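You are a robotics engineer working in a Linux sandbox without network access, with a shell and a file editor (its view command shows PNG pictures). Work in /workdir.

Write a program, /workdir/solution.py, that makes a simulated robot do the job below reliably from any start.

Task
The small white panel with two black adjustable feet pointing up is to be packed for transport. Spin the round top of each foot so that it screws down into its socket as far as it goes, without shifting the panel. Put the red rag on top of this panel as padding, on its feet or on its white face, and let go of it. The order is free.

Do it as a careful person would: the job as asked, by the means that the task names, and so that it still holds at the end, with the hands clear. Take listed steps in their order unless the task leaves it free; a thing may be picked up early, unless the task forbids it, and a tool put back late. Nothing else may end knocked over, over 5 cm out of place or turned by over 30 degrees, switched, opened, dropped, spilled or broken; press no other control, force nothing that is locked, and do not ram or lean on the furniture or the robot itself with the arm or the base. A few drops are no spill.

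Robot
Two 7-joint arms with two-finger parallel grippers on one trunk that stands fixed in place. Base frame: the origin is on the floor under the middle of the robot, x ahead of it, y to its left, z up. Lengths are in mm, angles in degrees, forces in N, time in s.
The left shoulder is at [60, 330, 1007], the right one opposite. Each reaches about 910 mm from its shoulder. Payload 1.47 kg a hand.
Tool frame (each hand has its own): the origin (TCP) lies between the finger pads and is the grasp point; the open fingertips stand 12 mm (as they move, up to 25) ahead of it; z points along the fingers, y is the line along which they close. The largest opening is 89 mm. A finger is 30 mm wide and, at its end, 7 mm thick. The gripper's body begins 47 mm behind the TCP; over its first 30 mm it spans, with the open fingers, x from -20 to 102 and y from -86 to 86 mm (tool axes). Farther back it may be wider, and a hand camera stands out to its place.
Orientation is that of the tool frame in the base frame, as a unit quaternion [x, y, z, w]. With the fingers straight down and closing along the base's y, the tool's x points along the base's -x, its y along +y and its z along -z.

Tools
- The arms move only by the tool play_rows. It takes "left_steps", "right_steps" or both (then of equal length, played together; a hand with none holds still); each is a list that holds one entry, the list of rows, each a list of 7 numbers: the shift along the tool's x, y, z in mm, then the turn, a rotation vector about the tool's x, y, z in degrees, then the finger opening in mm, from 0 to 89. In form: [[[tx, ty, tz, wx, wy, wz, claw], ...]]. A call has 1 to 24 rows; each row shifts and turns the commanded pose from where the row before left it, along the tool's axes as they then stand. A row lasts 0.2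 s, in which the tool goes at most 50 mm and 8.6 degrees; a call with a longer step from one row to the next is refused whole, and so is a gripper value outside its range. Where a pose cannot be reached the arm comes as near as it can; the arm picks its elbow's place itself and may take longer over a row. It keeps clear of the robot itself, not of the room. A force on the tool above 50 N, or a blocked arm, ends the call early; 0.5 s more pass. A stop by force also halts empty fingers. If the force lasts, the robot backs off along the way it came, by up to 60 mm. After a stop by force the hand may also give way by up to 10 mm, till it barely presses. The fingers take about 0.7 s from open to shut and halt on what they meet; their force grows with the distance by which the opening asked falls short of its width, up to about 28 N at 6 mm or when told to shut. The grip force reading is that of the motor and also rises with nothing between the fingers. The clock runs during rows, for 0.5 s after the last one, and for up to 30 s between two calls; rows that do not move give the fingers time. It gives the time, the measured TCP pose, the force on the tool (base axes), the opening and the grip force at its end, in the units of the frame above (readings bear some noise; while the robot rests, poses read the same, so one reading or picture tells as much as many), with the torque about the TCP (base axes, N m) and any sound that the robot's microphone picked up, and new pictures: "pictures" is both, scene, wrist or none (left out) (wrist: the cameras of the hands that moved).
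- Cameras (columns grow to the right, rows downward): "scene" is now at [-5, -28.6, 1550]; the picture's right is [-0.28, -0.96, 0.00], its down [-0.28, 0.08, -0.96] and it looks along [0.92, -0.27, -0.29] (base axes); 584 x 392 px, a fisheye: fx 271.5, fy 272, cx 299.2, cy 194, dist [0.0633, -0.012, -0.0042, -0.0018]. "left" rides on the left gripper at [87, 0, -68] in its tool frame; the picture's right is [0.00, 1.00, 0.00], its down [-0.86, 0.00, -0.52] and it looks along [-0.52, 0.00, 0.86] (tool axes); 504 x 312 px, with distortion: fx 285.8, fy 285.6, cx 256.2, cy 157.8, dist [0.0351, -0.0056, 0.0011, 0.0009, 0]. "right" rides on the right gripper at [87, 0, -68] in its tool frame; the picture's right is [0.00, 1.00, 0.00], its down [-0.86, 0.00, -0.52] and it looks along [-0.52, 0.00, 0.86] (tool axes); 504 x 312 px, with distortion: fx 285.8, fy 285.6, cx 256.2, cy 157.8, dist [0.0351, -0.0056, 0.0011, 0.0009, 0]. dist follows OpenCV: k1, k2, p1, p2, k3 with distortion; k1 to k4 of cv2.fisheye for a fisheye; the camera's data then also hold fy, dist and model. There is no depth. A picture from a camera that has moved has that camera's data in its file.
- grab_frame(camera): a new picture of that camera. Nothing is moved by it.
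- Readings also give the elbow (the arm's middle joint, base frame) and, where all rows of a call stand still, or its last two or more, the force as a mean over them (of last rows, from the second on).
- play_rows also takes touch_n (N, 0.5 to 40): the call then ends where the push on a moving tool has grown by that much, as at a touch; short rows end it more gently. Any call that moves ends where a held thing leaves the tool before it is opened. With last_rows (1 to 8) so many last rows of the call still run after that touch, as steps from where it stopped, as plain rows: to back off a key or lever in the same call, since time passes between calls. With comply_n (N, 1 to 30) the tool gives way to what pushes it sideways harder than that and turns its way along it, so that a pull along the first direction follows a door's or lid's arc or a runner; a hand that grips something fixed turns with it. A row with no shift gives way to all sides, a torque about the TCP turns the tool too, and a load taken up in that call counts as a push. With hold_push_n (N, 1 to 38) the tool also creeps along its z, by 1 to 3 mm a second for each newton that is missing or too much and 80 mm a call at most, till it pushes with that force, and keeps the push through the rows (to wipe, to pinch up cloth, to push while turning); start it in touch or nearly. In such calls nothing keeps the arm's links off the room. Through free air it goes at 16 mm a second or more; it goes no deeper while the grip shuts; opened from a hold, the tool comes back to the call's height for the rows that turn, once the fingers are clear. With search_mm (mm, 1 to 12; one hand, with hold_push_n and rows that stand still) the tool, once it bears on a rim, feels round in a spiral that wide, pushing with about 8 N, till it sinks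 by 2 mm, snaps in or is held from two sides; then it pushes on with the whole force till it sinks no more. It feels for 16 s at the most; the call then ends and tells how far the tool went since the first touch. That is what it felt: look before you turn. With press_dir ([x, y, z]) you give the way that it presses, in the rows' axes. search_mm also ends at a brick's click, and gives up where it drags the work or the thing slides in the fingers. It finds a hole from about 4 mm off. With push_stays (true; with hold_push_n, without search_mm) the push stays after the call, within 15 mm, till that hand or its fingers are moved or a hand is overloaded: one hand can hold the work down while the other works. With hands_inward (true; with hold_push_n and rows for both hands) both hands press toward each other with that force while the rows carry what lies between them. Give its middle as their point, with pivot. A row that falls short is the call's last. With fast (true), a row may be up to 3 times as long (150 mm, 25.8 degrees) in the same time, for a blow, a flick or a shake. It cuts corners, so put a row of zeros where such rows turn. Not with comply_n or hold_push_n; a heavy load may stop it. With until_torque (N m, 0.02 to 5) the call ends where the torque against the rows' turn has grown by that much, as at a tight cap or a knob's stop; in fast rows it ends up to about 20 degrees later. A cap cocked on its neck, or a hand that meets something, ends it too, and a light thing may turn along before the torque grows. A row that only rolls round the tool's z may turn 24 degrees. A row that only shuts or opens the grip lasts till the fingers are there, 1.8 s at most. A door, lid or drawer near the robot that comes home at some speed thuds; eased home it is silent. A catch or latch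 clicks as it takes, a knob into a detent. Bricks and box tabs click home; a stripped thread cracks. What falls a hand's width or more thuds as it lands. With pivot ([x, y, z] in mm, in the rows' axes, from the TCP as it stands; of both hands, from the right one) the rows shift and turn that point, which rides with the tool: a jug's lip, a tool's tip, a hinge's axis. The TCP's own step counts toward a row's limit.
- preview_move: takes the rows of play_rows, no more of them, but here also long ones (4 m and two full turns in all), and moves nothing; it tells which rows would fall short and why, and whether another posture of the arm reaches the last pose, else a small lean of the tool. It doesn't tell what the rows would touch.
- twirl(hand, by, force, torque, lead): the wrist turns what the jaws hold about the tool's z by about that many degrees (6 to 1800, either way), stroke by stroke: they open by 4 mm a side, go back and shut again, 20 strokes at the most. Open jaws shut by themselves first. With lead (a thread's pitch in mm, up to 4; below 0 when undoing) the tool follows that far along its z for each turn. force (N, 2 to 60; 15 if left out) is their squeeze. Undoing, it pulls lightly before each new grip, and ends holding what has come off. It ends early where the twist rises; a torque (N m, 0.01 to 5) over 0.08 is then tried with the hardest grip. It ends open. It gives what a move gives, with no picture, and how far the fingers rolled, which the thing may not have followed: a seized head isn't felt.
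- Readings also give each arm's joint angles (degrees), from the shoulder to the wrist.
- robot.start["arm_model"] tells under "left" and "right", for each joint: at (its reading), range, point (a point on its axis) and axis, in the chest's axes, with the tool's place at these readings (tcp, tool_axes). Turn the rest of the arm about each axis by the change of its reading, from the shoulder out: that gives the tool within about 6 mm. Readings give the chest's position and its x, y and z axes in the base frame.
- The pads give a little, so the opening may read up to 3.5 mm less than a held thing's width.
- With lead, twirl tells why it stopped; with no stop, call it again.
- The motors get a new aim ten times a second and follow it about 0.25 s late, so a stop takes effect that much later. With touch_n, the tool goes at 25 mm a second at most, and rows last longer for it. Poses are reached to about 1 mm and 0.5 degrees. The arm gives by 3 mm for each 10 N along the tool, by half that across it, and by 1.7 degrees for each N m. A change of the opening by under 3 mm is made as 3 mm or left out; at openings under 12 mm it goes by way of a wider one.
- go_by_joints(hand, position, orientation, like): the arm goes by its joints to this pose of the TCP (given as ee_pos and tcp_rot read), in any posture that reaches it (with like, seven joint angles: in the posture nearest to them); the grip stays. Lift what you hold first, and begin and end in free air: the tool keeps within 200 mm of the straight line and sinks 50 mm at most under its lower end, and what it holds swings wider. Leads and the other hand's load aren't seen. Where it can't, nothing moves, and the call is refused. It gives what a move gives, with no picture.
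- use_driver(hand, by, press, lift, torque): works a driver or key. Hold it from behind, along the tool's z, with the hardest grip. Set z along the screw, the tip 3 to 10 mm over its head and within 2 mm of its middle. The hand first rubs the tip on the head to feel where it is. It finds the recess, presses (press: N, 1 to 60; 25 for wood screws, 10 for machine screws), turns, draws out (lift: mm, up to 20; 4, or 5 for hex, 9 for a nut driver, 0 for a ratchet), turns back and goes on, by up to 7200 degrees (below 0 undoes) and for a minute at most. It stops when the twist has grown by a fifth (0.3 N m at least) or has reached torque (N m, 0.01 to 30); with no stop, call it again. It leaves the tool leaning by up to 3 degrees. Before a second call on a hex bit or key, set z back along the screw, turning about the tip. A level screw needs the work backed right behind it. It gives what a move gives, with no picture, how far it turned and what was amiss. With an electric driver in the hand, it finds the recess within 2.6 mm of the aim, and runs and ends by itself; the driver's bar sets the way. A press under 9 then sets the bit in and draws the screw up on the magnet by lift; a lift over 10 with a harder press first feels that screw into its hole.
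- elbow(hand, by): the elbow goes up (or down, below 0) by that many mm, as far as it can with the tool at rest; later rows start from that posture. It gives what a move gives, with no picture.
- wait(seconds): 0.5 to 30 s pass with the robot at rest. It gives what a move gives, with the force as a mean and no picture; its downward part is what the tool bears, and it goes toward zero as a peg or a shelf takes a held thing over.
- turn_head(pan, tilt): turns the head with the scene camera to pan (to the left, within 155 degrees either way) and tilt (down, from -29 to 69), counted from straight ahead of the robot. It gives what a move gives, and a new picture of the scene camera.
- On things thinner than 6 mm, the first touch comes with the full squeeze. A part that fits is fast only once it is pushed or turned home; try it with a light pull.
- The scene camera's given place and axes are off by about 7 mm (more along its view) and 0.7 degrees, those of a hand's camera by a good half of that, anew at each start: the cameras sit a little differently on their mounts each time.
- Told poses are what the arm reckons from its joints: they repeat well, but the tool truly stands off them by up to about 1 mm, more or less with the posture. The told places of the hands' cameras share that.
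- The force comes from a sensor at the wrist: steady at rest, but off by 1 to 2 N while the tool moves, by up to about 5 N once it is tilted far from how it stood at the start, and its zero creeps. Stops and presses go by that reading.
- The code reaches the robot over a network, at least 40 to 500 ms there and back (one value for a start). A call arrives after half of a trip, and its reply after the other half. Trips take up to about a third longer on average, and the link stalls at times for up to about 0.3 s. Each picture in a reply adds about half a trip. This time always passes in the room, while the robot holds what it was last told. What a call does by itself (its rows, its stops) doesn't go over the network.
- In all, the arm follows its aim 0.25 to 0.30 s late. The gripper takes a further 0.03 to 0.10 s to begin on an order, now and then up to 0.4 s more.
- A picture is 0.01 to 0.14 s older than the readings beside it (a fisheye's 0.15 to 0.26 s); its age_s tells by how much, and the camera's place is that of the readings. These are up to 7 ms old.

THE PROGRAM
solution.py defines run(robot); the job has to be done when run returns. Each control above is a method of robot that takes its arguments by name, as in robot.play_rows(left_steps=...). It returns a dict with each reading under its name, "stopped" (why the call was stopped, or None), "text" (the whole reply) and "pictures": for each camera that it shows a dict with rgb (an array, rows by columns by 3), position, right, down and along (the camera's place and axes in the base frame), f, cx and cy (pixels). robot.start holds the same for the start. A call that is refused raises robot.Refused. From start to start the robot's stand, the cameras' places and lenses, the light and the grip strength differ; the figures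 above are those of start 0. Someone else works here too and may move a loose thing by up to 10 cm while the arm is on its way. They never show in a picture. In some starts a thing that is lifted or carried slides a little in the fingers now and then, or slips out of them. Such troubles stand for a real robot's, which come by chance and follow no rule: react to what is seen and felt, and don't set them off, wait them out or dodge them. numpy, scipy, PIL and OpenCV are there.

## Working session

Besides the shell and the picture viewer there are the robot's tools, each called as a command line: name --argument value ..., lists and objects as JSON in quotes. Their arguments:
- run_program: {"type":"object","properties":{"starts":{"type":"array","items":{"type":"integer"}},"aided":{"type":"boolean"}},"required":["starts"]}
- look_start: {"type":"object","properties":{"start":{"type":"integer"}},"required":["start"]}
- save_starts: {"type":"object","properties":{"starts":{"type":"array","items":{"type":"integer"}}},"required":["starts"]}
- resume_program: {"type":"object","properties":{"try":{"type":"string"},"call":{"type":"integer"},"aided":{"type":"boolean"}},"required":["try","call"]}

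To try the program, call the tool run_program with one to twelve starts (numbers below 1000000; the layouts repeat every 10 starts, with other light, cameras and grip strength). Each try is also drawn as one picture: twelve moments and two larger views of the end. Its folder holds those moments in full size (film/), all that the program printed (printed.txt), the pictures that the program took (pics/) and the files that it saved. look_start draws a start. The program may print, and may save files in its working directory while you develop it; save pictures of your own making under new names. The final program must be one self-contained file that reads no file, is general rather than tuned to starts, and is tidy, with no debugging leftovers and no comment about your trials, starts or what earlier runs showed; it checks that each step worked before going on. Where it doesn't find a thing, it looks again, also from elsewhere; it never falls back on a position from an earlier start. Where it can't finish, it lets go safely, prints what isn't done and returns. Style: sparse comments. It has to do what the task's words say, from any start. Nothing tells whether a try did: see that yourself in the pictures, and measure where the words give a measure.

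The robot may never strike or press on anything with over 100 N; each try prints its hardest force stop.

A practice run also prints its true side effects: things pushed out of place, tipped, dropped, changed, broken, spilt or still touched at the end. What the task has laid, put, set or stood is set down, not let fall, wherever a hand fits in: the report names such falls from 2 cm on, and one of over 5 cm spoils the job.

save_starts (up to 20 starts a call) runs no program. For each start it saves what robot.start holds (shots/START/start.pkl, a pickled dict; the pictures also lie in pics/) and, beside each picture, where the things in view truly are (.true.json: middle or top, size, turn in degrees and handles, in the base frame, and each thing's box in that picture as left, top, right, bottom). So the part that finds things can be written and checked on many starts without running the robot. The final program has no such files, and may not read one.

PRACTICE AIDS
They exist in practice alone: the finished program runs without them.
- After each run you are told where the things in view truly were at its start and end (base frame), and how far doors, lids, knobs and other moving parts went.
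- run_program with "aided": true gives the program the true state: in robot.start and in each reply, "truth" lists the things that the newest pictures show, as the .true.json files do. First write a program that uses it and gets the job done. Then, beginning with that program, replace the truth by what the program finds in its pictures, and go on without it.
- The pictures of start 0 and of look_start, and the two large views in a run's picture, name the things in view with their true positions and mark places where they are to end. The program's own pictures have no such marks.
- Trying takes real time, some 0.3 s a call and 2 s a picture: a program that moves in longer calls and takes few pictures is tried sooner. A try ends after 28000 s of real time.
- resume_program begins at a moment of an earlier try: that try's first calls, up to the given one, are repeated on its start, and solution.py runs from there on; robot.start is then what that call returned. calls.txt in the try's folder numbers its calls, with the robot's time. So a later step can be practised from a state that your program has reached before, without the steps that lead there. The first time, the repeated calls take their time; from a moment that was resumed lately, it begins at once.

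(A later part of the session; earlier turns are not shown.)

run_program --starts '[150,251,352,453,554,655,756,857,958,1059]'

```text
start 150: the program ran to its end; ended at 420 s after 165 calls; force stops 0; side effects: none; picture: runs/022_start150/film.png
truly, at the start (base frame, mm): left adjustable foot middle [645.0, -140.0, 1040.0], turned to 180.0 degrees (shut 0.0, open 720.0); right adjustable foot middle [815.0, -140.0, 1043.0], turned to 270.0 degrees (shut 0.0, open 720.0); red rag middle [754.0, 101.0, 943.0], its own corners [[759.0, 126.0, 926.0], [791.0, 62.0, 928.0], [832.0, 41.0, 926.0], [661.0, 124.0, 927.0]], 30% lying open; upturned base panel middle [730.0, -140.0, 963.0], turned 0.0 degrees; left leg thread middle [645.0, -140.0, 1003.0], slid to 5.0 (shut 0.0, open 20.0)
truly, at the end (base frame, mm): left adjustable foot middle [646.0, -140.0, 1036.0], turned to -0.0 degrees (shut 0.0, open 720.0); right adjustable foot middle [816.0, -140.0, 1036.0], turned to 0.0 degrees (shut 0.0, open 720.0); red rag middle [737.0, -138.0, 965.0], its own corners [[767.0, -136.0, 944.0], [721.0, -170.0, 950.0], [749.0, -220.0, 944.0], [693.0, -48.0, 945.0]], 24% lying open; upturned base panel middle [731.0, -140.0, 963.0], turned 0.0 degrees; left leg thread middle [646.0, -140.0, 998.0], slid to -0.0 (shut 0.0, open 20.0); black bubble wrap middle [672.0, 206.0, 867.0], its own corners [[375.0, 507.0, 725.0], [450.0, -248.0, 882.0], [1005.0, -180.0, 888.0], [874.0, 513.0, 700.0]], 84% lying open; right leg thread middle [816.0, -140.0, 998.0], slid to -0.0 (shut 0.0, open 20.0)
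truly, parts that move: left adjustable foot turns from 0 (shut) to 720 (open) degrees: 180 at the start, 0 to 180 on the way, -0 at the end; right adjustable foot turns from 0 (shut) to 720 (open) degrees: 270 at the start, 0 to 270 on the way, 0 at the end; left leg thread slides from 0 (shut) to 20 (open) mm: 5 at the start, 0 to 5 on the way, -0 at the end; right leg thread slides from 0 (shut) to 20 (open) mm: 7.5 at the start, 0 to 7.5 on the way, -0 at the end; end sliding window slides from 0 (shut) to 780 (open) mm: 0 at the start, 0 to 0 on the way, 0 at the end
A foot is down at its stop after 180 degrees.
A foot is down at its stop after 270 degrees.
The rag lies on the panel.

start 251: the program ran to its end; ended at 432 s after 181 calls; force stops 0; side effects: none; picture: runs/022_start251/film.png
truly, at the start (base frame, mm): left adjustable foot middle [695.0, -90.0, 1040.0], turned to 180.0 degrees (shut 0.0, open 720.0); right adjustable foot middle [865.0, -90.0, 1043.0], turned to 270.0 degrees (shut 0.0, open 720.0); red rag middle [804.0, 151.0, 943.0], its own corners [[809.0, 176.0, 926.0], [841.0, 113.0, 928.0], [882.0, 92.0, 926.0], [711.0, 174.0, 927.0]], 30% lying open; upturned base panel middle [780.0, -90.0, 963.0], turned 0.0 degrees; left leg thread middle [695.0, -90.0, 1003.0], slid to 5.0 (shut 0.0, open 20.0)
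truly, at the end (base frame, mm): left adjustable foot middle [697.0, -89.0, 1036.0], turned to -0.0 degrees (shut 0.0, open 720.0); right adjustable foot middle [867.0, -89.0, 1036.0], turned to 0.0 degrees (shut 0.0, open 720.0); red rag middle [793.0, -85.0, 965.0], its own corners [[840.0, -55.0, 945.0], [771.0, -116.0, 944.0], [811.0, -172.0, 944.0], [779.0, 1.0, 945.0]], 22% lying open; upturned base panel middle [782.0, -89.0, 963.0], turned 0.0 degrees; left leg thread middle [697.0, -89.0, 998.0], slid to -0.0 (shut 0.0, open 20.0)
truly, parts that move: left adjustable foot turns from 0 (shut) to 720 (open) degrees: 180 at the start, -0 to 180 on the way, -0 at the end; right adjustable foot turns from 0 (shut) to 720 (open) degrees: 270 at the start, 0 to 270 on the way, 0 at the end; left leg thread slides from 0 (shut) to 20 (open) mm: 5 at the start, -0 to 5 on the way, -0 at the end; right leg thread slides from 0 (shut) to 20 (open) mm: 7.5 at the start, 0 to 7.5 on the way, -0 at the end; end sliding window slides from 0 (shut) to 780 (open) mm: 0 at the start, 0 to 0 on the way, 0 at the end
A foot is down at its stop after 176 degrees.
A foot is down at its stop after 264 degrees.
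The rag lies on the panel.

start 352: the program ran to its end; ended at 423 s after 164 calls; force stops 0; side effects: none; picture: runs/022_start352/film.png
truly, at the start (base frame, mm): left adjustable foot middle [645.0, -90.0, 1040.0], turned to 180.0 degrees (shut 0.0, open 720.0); right adjustable foot middle [815.0, -90.0, 1043.0], turned to 270.0 degrees (shut 0.0, open 720.0); red rag middle [754.0, 151.0, 943.0], its own corners [[759.0, 176.0, 926.0], [791.0, 112.0, 928.0], [832.0, 91.0, 926.0], [661.0, 174.0, 927.0]], 30% lying open; upturned base panel middle [730.0, -90.0, 963.0], turned 0.0 degrees; left leg thread middle [645.0, -90.0, 1003.0], slid to 5.0 (shut 0.0, open 20.0)
truly, at the end (base frame, mm): left adjustable foot middle [646.0, -91.0, 1036.0], turned to -0.0 degrees (shut 0.0, open 720.0); right adjustable foot middle [816.0, -91.0, 1036.0], turned to -0.0 degrees (shut 0.0, open 720.0); red rag middle [749.0, -73.0, 964.0], its own corners [[818.0, -14.0, 944.0], [742.0, -111.0, 944.0], [790.0, -153.0, 944.0], [726.0, -1.0, 946.0]], 26% lying open; upturned base panel middle [731.0, -91.0, 963.0], turned 0.0 degrees; left leg thread middle [646.0, -91.0, 998.0], slid to -0.0 (shut 0.0, open 20.0); black bubble wrap middle [672.0, 256.0, 867.0], its own corners [[375.0, 557.0, 725.0], [450.0, -198.0, 882.0], [1005.0, -130.0, 888.0], [874.0, 563.0, 700.0]], 84% lying open
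truly, parts that move: left adjustable foot turns from 0 (shut) to 720 (open) degrees: 180 at the start, 0 to 180 on the way, -0 at the end; right adjustable foot turns from 0 (shut) to 720 (open) degrees: 270 at the start, 0 to 270 on the way, -0 at the end; left leg thread slides from 0 (shut) to 20 (open) mm: 5 at the start, 0 to 5 on the way, -0 at the end; right leg thread slides from 0 (shut) to 20 (open) mm: 7.5 at the start, 0 to 7.5 on the way, -0 at the end; end sliding window slides from 0 (shut) to 780 (open) mm: 0 at the start, 0 to 0 on the way, 0 at the end
A foot is down at its stop after 180 degrees.
A foot is down at its stop after 276 degrees.
The rag lies on the panel.

start 453: the program ran to its end; ended at 434 s after 169 calls; force stops 0; side effects: none; picture: runs/022_start453/film.png
truly, at the start (base frame, mm): left adjustable foot middle [645.0, -140.0, 1040.0], turned to 180.0 degrees (shut 0.0, open 720.0); right adjustable foot middle [815.0, -140.0, 1043.0], turned to 270.0 degrees (shut 0.0, open 720.0); red rag middle [754.0, 101.0, 943.0], its own corners [[759.0, 126.0, 926.0], [791.0, 63.0, 928.0], [832.0, 42.0, 926.0], [661.0, 124.0, 927.0]], 30% lying open; upturned base panel middle [730.0, -140.0, 963.0], turned 0.0 degrees; left leg thread middle [645.0, -140.0, 1003.0], slid to 5.0 (shut 0.0, open 20.0)
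truly, at the end (base frame, mm): left adjustable foot middle [645.0, -139.0, 1036.0], turned to -0.0 degrees (shut 0.0, open 720.0); right adjustable foot middle [815.0, -139.0, 1036.0], turned to 0.0 degrees (shut 0.0, open 720.0); red rag middle [743.0, -137.0, 964.0], its own corners [[781.0, -85.0, 944.0], [738.0, -186.0, 944.0], [770.0, -222.0, 944.0], [728.0, -57.0, 945.0]], 22% lying open; upturned base panel middle [730.0, -139.0, 963.0], turned 0.0 degrees; left leg thread middle [645.0, -139.0, 998.0], slid to -0.0 (shut 0.0, open 20.0); black bubble wrap middle [672.0, 206.0, 867.0], its own corners [[375.0, 507.0, 725.0], [450.0, -248.0, 882.0], [1005.0, -180.0, 888.0], [874.0, 513.0, 700.0]], 84% lying open; right leg thread middle [815.0, -139.0, 998.0], slid to 0.0 (shut 0.0, open 20.0)
truly, parts that move: left adjustable foot turns from 0 (shut) to 720 (open) degrees: 180 at the start, 0 to 180.2 on the way, -0 at the end; right adjustable foot turns from 0 (shut) to 720 (open) degrees: 270 at the start, 0 to 270 on the way, 0 at the end; left leg thread slides from 0 (shut) to 20 (open) mm: 5 at the start, 0 to 5 on the way, -0 at the end; right leg thread slides from 0 (shut) to 20 (open) mm: 7.5 at the start, -0 to 7.5 on the way, 0 at the end; end sliding window slides from 0 (shut) to 780 (open) mm: 0 at the start, 0 to 0 on the way, 0 at the end
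A foot is down at its stop after 184 degrees.
A foot is down at its stop after 266 degrees.
The rag lies on the panel.

start 554: the program ran to its end; ended at 448 s after 190 calls; force stops 0; side effects: none; picture: runs/022_start554/film.png
truly, at the start (base frame, mm): left adjustable foot middle [695.0, -90.0, 1040.0], turned to 180.0 degrees (shut 0.0, open 720.0); right adjustable foot middle [865.0, -90.0, 1043.0], turned to 270.0 degrees (shut 0.0, open 720.0); red rag middle [804.0, 151.0, 943.0], its own corners [[809.0, 176.0, 926.0], [841.0, 113.0, 928.0], [882.0, 92.0, 926.0], [711.0, 174.0, 927.0]], 30% lying open; upturned base panel middle [780.0, -90.0, 963.0], turned 0.0 degrees; left leg thread middle [695.0, -90.0, 1003.0], slid to 5.0 (shut 0.0, open 20.0)
truly, at the end (base frame, mm): left adjustable foot middle [696.0, -90.0, 1036.0], turned to -0.0 degrees (shut 0.0, open 720.0); right adjustable foot middle [866.0, -90.0, 1036.0], turned to -0.0 degrees (shut 0.0, open 720.0); red rag middle [799.0, -69.0, 964.0], its own corners [[866.0, -40.0, 944.0], [812.0, -111.0, 948.0], [854.0, -125.0, 964.0], [769.0, -7.0, 946.0]], 23% lying open; upturned base panel middle [781.0, -90.0, 963.0], turned 0.0 degrees; left leg thread middle [696.0, -90.0, 998.0], slid to -0.0 (shut 0.0, open 20.0)
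truly, parts that move: left adjustable foot turns from 0 (shut) to 720 (open) degrees: 180 at the start, 0 to 180 on the way, -0 at the end; right adjustable foot turns from 0 (shut) to 720 (open) degrees: 270 at the start, 0 to 270 on the way, -0 at the end; left leg thread slides from 0 (shut) to 20 (open) mm: 5 at the start, 0 to 5 on the way, -0 at the end; right leg thread slides from 0 (shut) to 20 (open) mm: 7.5 at the start, 0 to 7.5 on the way, -0 at the end; end sliding window slides from 0 (shut) to 780 (open) mm: 0 at the start, 0 to 0 on the way, 0 at the end
A foot is down at its stop after 176 degrees.
A foot is down at its stop after 270 degrees.
The rag lies on the panel.

start 655: the program ran to its end; ended at 433 s after 171 calls; force stops 0; side effects: none; picture: runs/022_start655/film.png
truly, at the start (base frame, mm): left adjustable foot middle [645.0, -90.0, 1040.0], turned to 180.0 degrees (shut 0.0, open 720.0); right adjustable foot middle [815.0, -90.0, 1043.0], turned to 270.0 degrees (shut 0.0, open 720.0); red rag middle [754.0, 151.0, 943.0], its own corners [[759.0, 176.0, 926.0], [791.0, 112.0, 928.0], [832.0, 91.0, 926.0], [661.0, 174.0, 927.0]], 30% lying open; upturned base panel middle [730.0, -90.0, 963.0], turned 0.0 degrees; left leg thread middle [645.0, -90.0, 1003.0], slid to 5.0 (shut 0.0, open 20.0); black bubble wrap middle [672.0, 256.0, 867.0], its own corners [[375.0, 557.0, 725.0], [450.0, -198.0, 882.0], [1005.0, -130.0, 888.0], [874.0, 563.0, 700.0]], 84% lying open
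truly, at the end (base frame, mm): left adjustable foot middle [645.0, -90.0, 1036.0], turned to -0.0 degrees (shut 0.0, open 720.0); right adjustable foot middle [815.0, -90.0, 1036.0], turned to -0.0 degrees (shut 0.0, open 720.0); red rag middle [748.0, -81.0, 966.0], its own corners [[809.0, -30.0, 944.0], [731.0, -119.0, 944.0], [772.0, -172.0, 944.0], [724.0, 3.0, 945.0]], 24% lying open; upturned base panel middle [730.0, -90.0, 963.0], turned 0.0 degrees; left leg thread middle [645.0, -90.0, 998.0], slid to -0.0 (shut 0.0, open 20.0); black bubble wrap middle [672.0, 256.0, 867.0], its own corners [[375.0, 557.0, 725.0], [450.0, -198.0, 882.0], [1005.0, -130.0, 888.0], [874.0, 563.0, 700.0]], 84% lying open
truly, parts that move: left adjustable foot turns from 0 (shut) to 720 (open) degrees: 180 at the start, -0 to 180.3 on the way, -0 at the end; right adjustable foot turns from 0 (shut) to 720 (open) degrees: 270 at the start, 0 to 270 on the way, -0 at the end; left leg thread slides from 0 (shut) to 20 (open) mm: 5 at the start, 0 to 5 on the way, -0 at the end; right leg thread slides from 0 (shut) to 20 (open) mm: 7.5 at the start, 0 to 7.5 on the way, -0 at the end; end sliding window slides from 0 (shut) to 780 (open) mm: 0 at the start, 0 to 0 on the way, 0 at the end
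A foot is down at its stop after 180 degrees.
A foot is down at its stop after 270 degrees.
The rag lies on the panel.

start 756: the program ran to its end; ended at 446 s after 171 calls; force stops 0; side effects: none; picture: runs/022_start756/film.png
truly, at the start (base frame, mm): left adjustable foot middle [645.0, -140.0, 1040.0], turned to 180.0 degrees (shut 0.0, open 720.0); right adjustable foot middle [815.0, -140.0, 1043.0], turned to 270.0 degrees (shut 0.0, open 720.0); red rag middle [754.0, 101.0, 943.0], its own corners [[759.0, 126.0, 926.0], [791.0, 62.0, 928.0], [832.0, 41.0, 926.0], [661.0, 124.0, 927.0]], 30% lying open; upturned base panel middle [730.0, -140.0, 963.0], turned 0.0 degrees; left leg thread middle [645.0, -140.0, 1003.0], slid to 5.0 (shut 0.0, open 20.0)
truly, at the end (base frame, mm): left adjustable foot middle [646.0, -140.0, 1036.0], turned to -0.0 degrees (shut 0.0, open 720.0); right adjustable foot middle [816.0, -140.0, 1036.0], turned to -0.0 degrees (shut 0.0, open 720.0); red rag middle [738.0, -140.0, 964.0], its own corners [[771.0, -149.0, 944.0], [720.0, -174.0, 944.0], [766.0, -221.0, 944.0], [718.0, -47.0, 945.0]], 23% lying open; upturned base panel middle [730.0, -140.0, 963.0], turned 0.0 degrees; left leg thread middle [645.0, -140.0, 998.0], slid to -0.0 (shut 0.0, open 20.0); black bubble wrap middle [672.0, 206.0, 867.0], its own corners [[375.0, 507.0, 725.0], [450.0, -248.0, 882.0], [1005.0, -180.0, 888.0], [874.0, 513.0, 700.0]], 84% lying open; right leg thread middle [815.0, -140.0, 998.0], slid to -0.0 (shut 0.0, open 20.0)
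truly, parts that move: left adjustable foot turns from 0 (shut) to 720 (open) degrees: 180 at the start, 0 to 180 on the way, -0 at the end; right adjustable foot turns from 0 (shut) to 720 (open) degrees: 270 at the start, 0 to 270 on the way, -0 at the end; left leg thread slides from 0 (shut) to 20 (open) mm: 5 at the start, 0 to 5 on the way, -0 at the end; right leg thread slides from 0 (shut) to 20 (open) mm: 7.5 at the start, -0 to 7.5 on the way, -0 at the end; end sliding window slides from 0 (shut) to 780 (open) mm: 0 at the start, 0 to 0 on the way, 0 at the end
A foot is down at its stop after 180 degrees.
A foot is down at its stop after 262 degrees.
The rag lies on the panel.

start 857: the program ran to its end; ended at 445 s after 169 calls; force stops 0; side effects: none; picture: runs/022_start857/film.png
truly, at the start (base frame, mm): left adjustable foot middle [695.0, -90.0, 1040.0], turned to 180.0 degrees (shut 0.0, open 720.0); right adjustable foot middle [865.0, -90.0, 1043.0], turned to 270.0 degrees (shut 0.0, open 720.0); red rag middle [804.0, 151.0, 943.0], its own corners [[809.0, 176.0, 926.0], [841.0, 113.0, 928.0], [882.0, 92.0, 926.0], [711.0, 174.0, 927.0]], 30% lying open; upturned base panel middle [780.0, -90.0, 963.0], turned 0.0 degrees; left leg thread middle [695.0, -90.0, 1003.0], slid to 5.0 (shut 0.0, open 20.0)
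truly, at the end (base frame, mm): left adjustable foot middle [697.0, -90.0, 1036.0], turned to -0.0 degrees (shut 0.0, open 720.0); right adjustable foot middle [867.0, -91.0, 1036.0], turned to -0.0 degrees (shut 0.0, open 720.0); red rag middle [800.0, -85.0, 966.0], its own corners [[861.0, -37.0, 949.0], [789.0, -101.0, 945.0], [836.0, -164.0, 944.0], [770.0, 10.0, 945.0]], 24% lying open; upturned base panel middle [782.0, -90.0, 963.0], turned 0.0 degrees; left leg thread middle [697.0, -90.0, 998.0], slid to -0.0 (shut 0.0, open 20.0)
truly, parts that move: left adjustable foot turns from 0 (shut) to 720 (open) degrees: 180 at the start, 0 to 180 on the way, -0 at the end; right adjustable foot turns from 0 (shut) to 720 (open) degrees: 270 at the start, -0 to 270 on the way, -0 at the end; left leg thread slides from 0 (shut) to 20 (open) mm: 5 at the start, 0 to 5 on the way, -0 at the end; right leg thread slides from 0 (shut) to 20 (open) mm: 7.5 at the start, 0 to 7.5 on the way, -0 at the end; end sliding window slides from 0 (shut) to 780 (open) mm: 0 at the start, 0 to 0 on the way, 0 at the end
A foot is down at its stop after 180 degrees.
A foot is down at its stop after 262 degrees.
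The rag lies on the panel.

start 958: the program ran to its end; ended at 491 s after 182 calls; force stops 0; side effects: none; picture: runs/022_start958/film.png
truly, at the start (base frame, mm): left adjustable foot middle [645.0, -90.0, 1040.0], turned to 180.0 degrees (shut 0.0, open 720.0); right adjustable foot middle [815.0, -90.0, 1043.0], turned to 270.0 degrees (shut 0.0, open 720.0); red rag middle [754.0, 151.0, 943.0], its own corners [[759.0, 176.0, 926.0], [791.0, 113.0, 928.0], [832.0, 92.0, 926.0], [661.0, 174.0, 927.0]], 30% lying open; upturned base panel middle [730.0, -90.0, 963.0], turned 0.0 degrees; left leg thread middle [645.0, -90.0, 1003.0], slid to 5.0 (shut 0.0, open 20.0)
truly, at the end (base frame, mm): left adjustable foot middle [646.0, -90.0, 1036.0], turned to -0.0 degrees (shut 0.0, open 720.0); right adjustable foot middle [816.0, -90.0, 1036.0], turned to -0.0 degrees (shut 0.0, open 720.0); red rag middle [748.0, -80.0, 966.0], its own corners [[768.0, -79.0, 944.0], [722.0, -108.0, 944.0], [772.0, -168.0, 944.0], [700.0, 12.0, 944.0]], 22% lying open; upturned base panel middle [731.0, -90.0, 963.0], turned 0.0 degrees; left leg thread middle [646.0, -90.0, 998.0], slid to -0.0 (shut 0.0, open 20.0); black bubble wrap middle [672.0, 256.0, 867.0], its own corners [[375.0, 557.0, 725.0], [450.0, -198.0, 882.0], [1005.0, -130.0, 888.0], [874.0, 563.0, 700.0]], 84% lying open
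truly, parts that move: left adjustable foot turns from 0 (shut) to 720 (open) degrees: 180 at the start, 0 to 180 on the way, -0 at the end; right adjustable foot turns from 0 (shut) to 720 (open) degrees: 270 at the start, -0 to 270 on the way, -0 at the end; left leg thread slides from 0 (shut) to 20 (open) mm: 5 at the start, 0 to 5 on the way, -0 at the end; right leg thread slides from 0 (shut) to 20 (open) mm: 7.5 at the start, -0 to 7.5 on the way, -0 at the end; end sliding window slides from 0 (shut) to 780 (open) mm: 0 at the start, 0 to 0 on the way, 0 at the end
A foot is down at its stop after 184 degrees.
A foot is down at its stop after 270 degrees.
The rag lies on the panel.

start 1059: the program ran to its end; ended at 408 s after 164 calls; force stops 0; side effects: none; picture: runs/022_start1059/film.png
truly, at the start (base frame, mm): left adjustable foot middle [645.0, -140.0, 1040.0], turned to 180.0 degrees (shut 0.0, open 720.0); right adjustable foot middle [815.0, -140.0, 1043.0], turned to 270.0 degrees (shut 0.0, open 720.0); red rag middle [754.0, 101.0, 943.0], its own corners [[759.0, 126.0, 926.0], [791.0, 62.0, 928.0], [832.0, 41.0, 926.0], [661.0, 124.0, 927.0]], 30% lying open; upturned base panel middle [730.0, -140.0, 963.0], turned 0.0 degrees; left leg thread middle [645.0, -140.0, 1003.0], slid to 5.0 (shut 0.0, open 20.0)
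truly, at the end (base frame, mm): left adjustable foot middle [645.0, -140.0, 1036.0], turned to -0.0 degrees (shut 0.0, open 720.0); right adjustable foot middle [815.0, -140.0, 1036.0], turned to 0.0 degrees (shut 0.0, open 720.0); red rag middle [741.0, -142.0, 964.0], its own corners [[767.0, -147.0, 944.0], [729.0, -168.0, 944.0], [761.0, -223.0, 944.0], [723.0, -47.0, 947.0]], 23% lying open; upturned base panel middle [730.0, -140.0, 963.0], turned 0.0 degrees; left leg thread middle [645.0, -140.0, 998.0], slid to -0.0 (shut 0.0, open 20.0); black bubble wrap middle [672.0, 206.0, 867.0], its own corners [[375.0, 507.0, 725.0], [450.0, -248.0, 882.0], [1005.0, -180.0, 888.0], [874.0, 513.0, 700.0]], 84% lying open; right leg thread middle [815.0, -140.0, 998.0], slid to -0.0 (shut 0.0, open 20.0)
truly, parts that move: left adjustable foot turns from 0 (shut) to 720 (open) degrees: 180 at the start, 0 to 180.1 on the way, -0 at the end; right adjustable foot turns from 0 (shut) to 720 (open) degrees: 270 at the start, 0 to 270 on the way, 0 at the end; left leg thread slides from 0 (shut) to 20 (open) mm: 5 at the start, -0 to 5 on the way, -0 at the end; right leg thread slides from 0 (shut) to 20 (open) mm: 7.5 at the start, 0 to 7.5 on the way, -0 at the end; end sliding window slides from 0 (shut) to 780 (open) mm: 0 at the start, 0 to 0 on the way, 0 at the end
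A foot is down at its stop after 180 degrees.
A foot is down at its stop after 268 degrees.
The rag lies on the panel.
```

```bash
cd /workdir; python - <<'EOF'
from PIL import Image, ImageDraw
import glob
ds=sorted(glob.glob('runs/022_start*'))
o=Image.new('RGB',(4*400,3*300))
for i,d in enumerate(ds):
    f=sorted(glob.glob(d+'/pics/*_right.png'))[-1]
    m=Image.open(f).convert('RGB').crop((110,20,390,230)).resize((400,300),Image.LANCZOS)
    ImageDraw.Draw(m).text((4,4),d[9:],fill=(0,255,0)); o.paste(m,(i%4*400,i//4*300))
o.save('m.png')
EOF
cmp solution.py runs/022_start150/solution.py && echo same; grep -nE 'open\(|truth|import |#' solution.py
```

```text
same
6:import cv2
7:import numpy as np
8:from scipy.spatial.transform import Rotation
30:# Ways to look over the work: turn to the left, head tilt, height of the hands.
32:# Ways to work a foot, best first: pitch of the fingers, half the swing of a stroke.
68:# ---------------------------------------------------------------- seeing
170:    away = -np.array(view["down"])  # the near side of the rim blends into the flange
171:    for limit in (0.5, 0.4, 0.6):  # the light decides which one parts the foot from its shadow
195:# ---------------------------------------------------------------- moving
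297:# ---------------------------------------------------------------- the feet
400:                # Aiming at the same spot each time keeps small shoves from adding up.
415:# ---------------------------------------------------------------- the rag
510:    # The fingertips advance as they shut, so the hand backs off meanwhile.
547:# ---------------------------------------------------------------- the job
```

View /workdir/m.png

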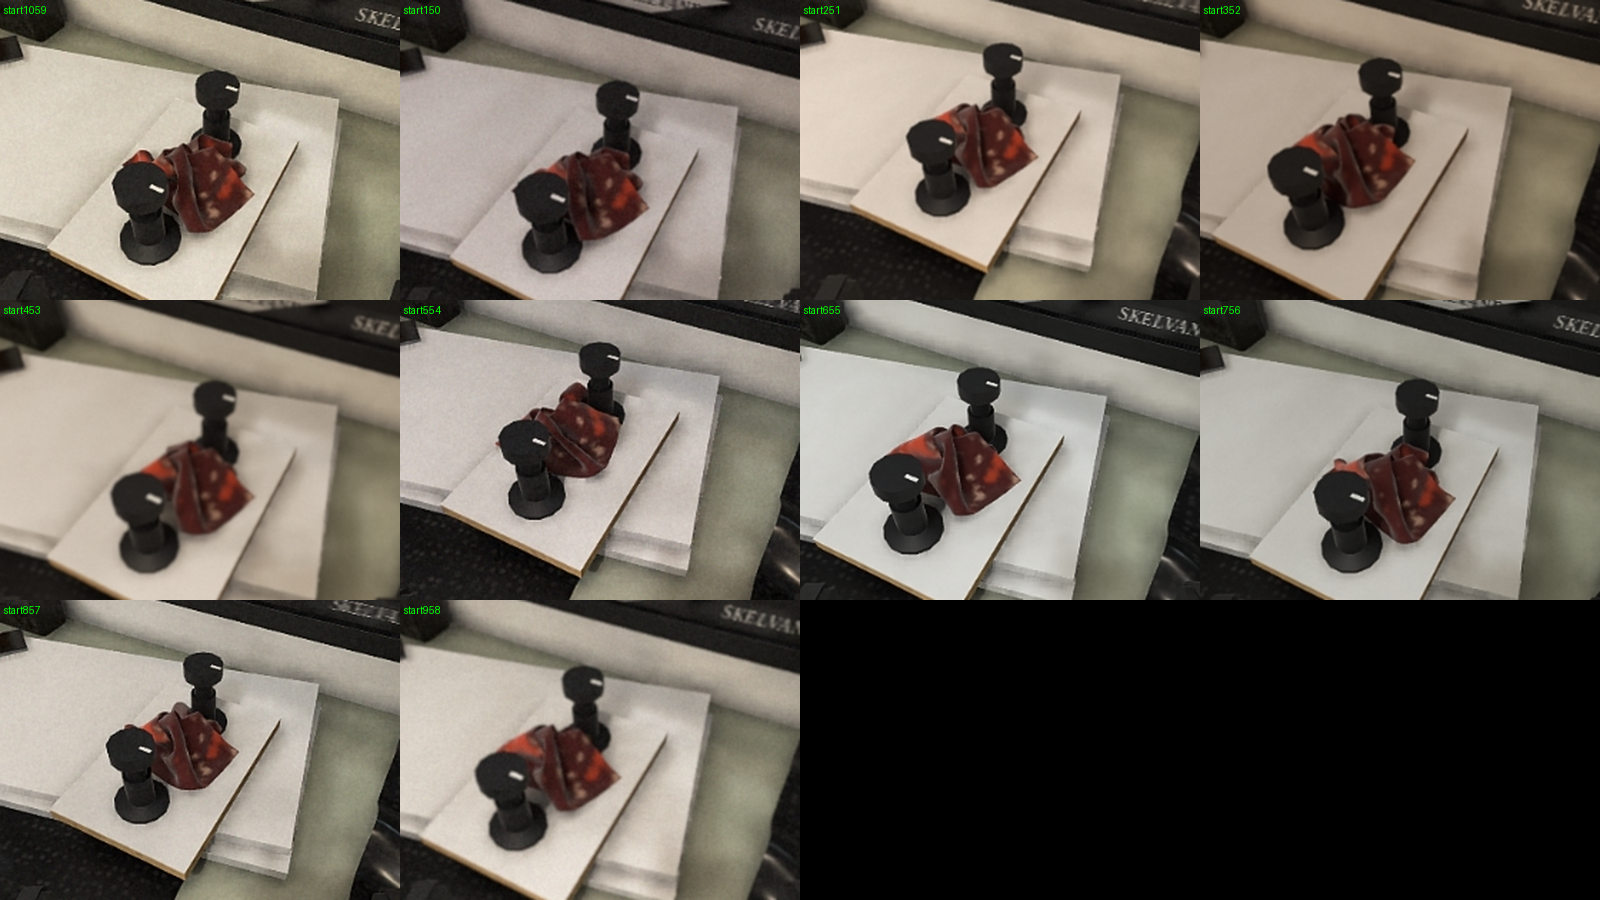

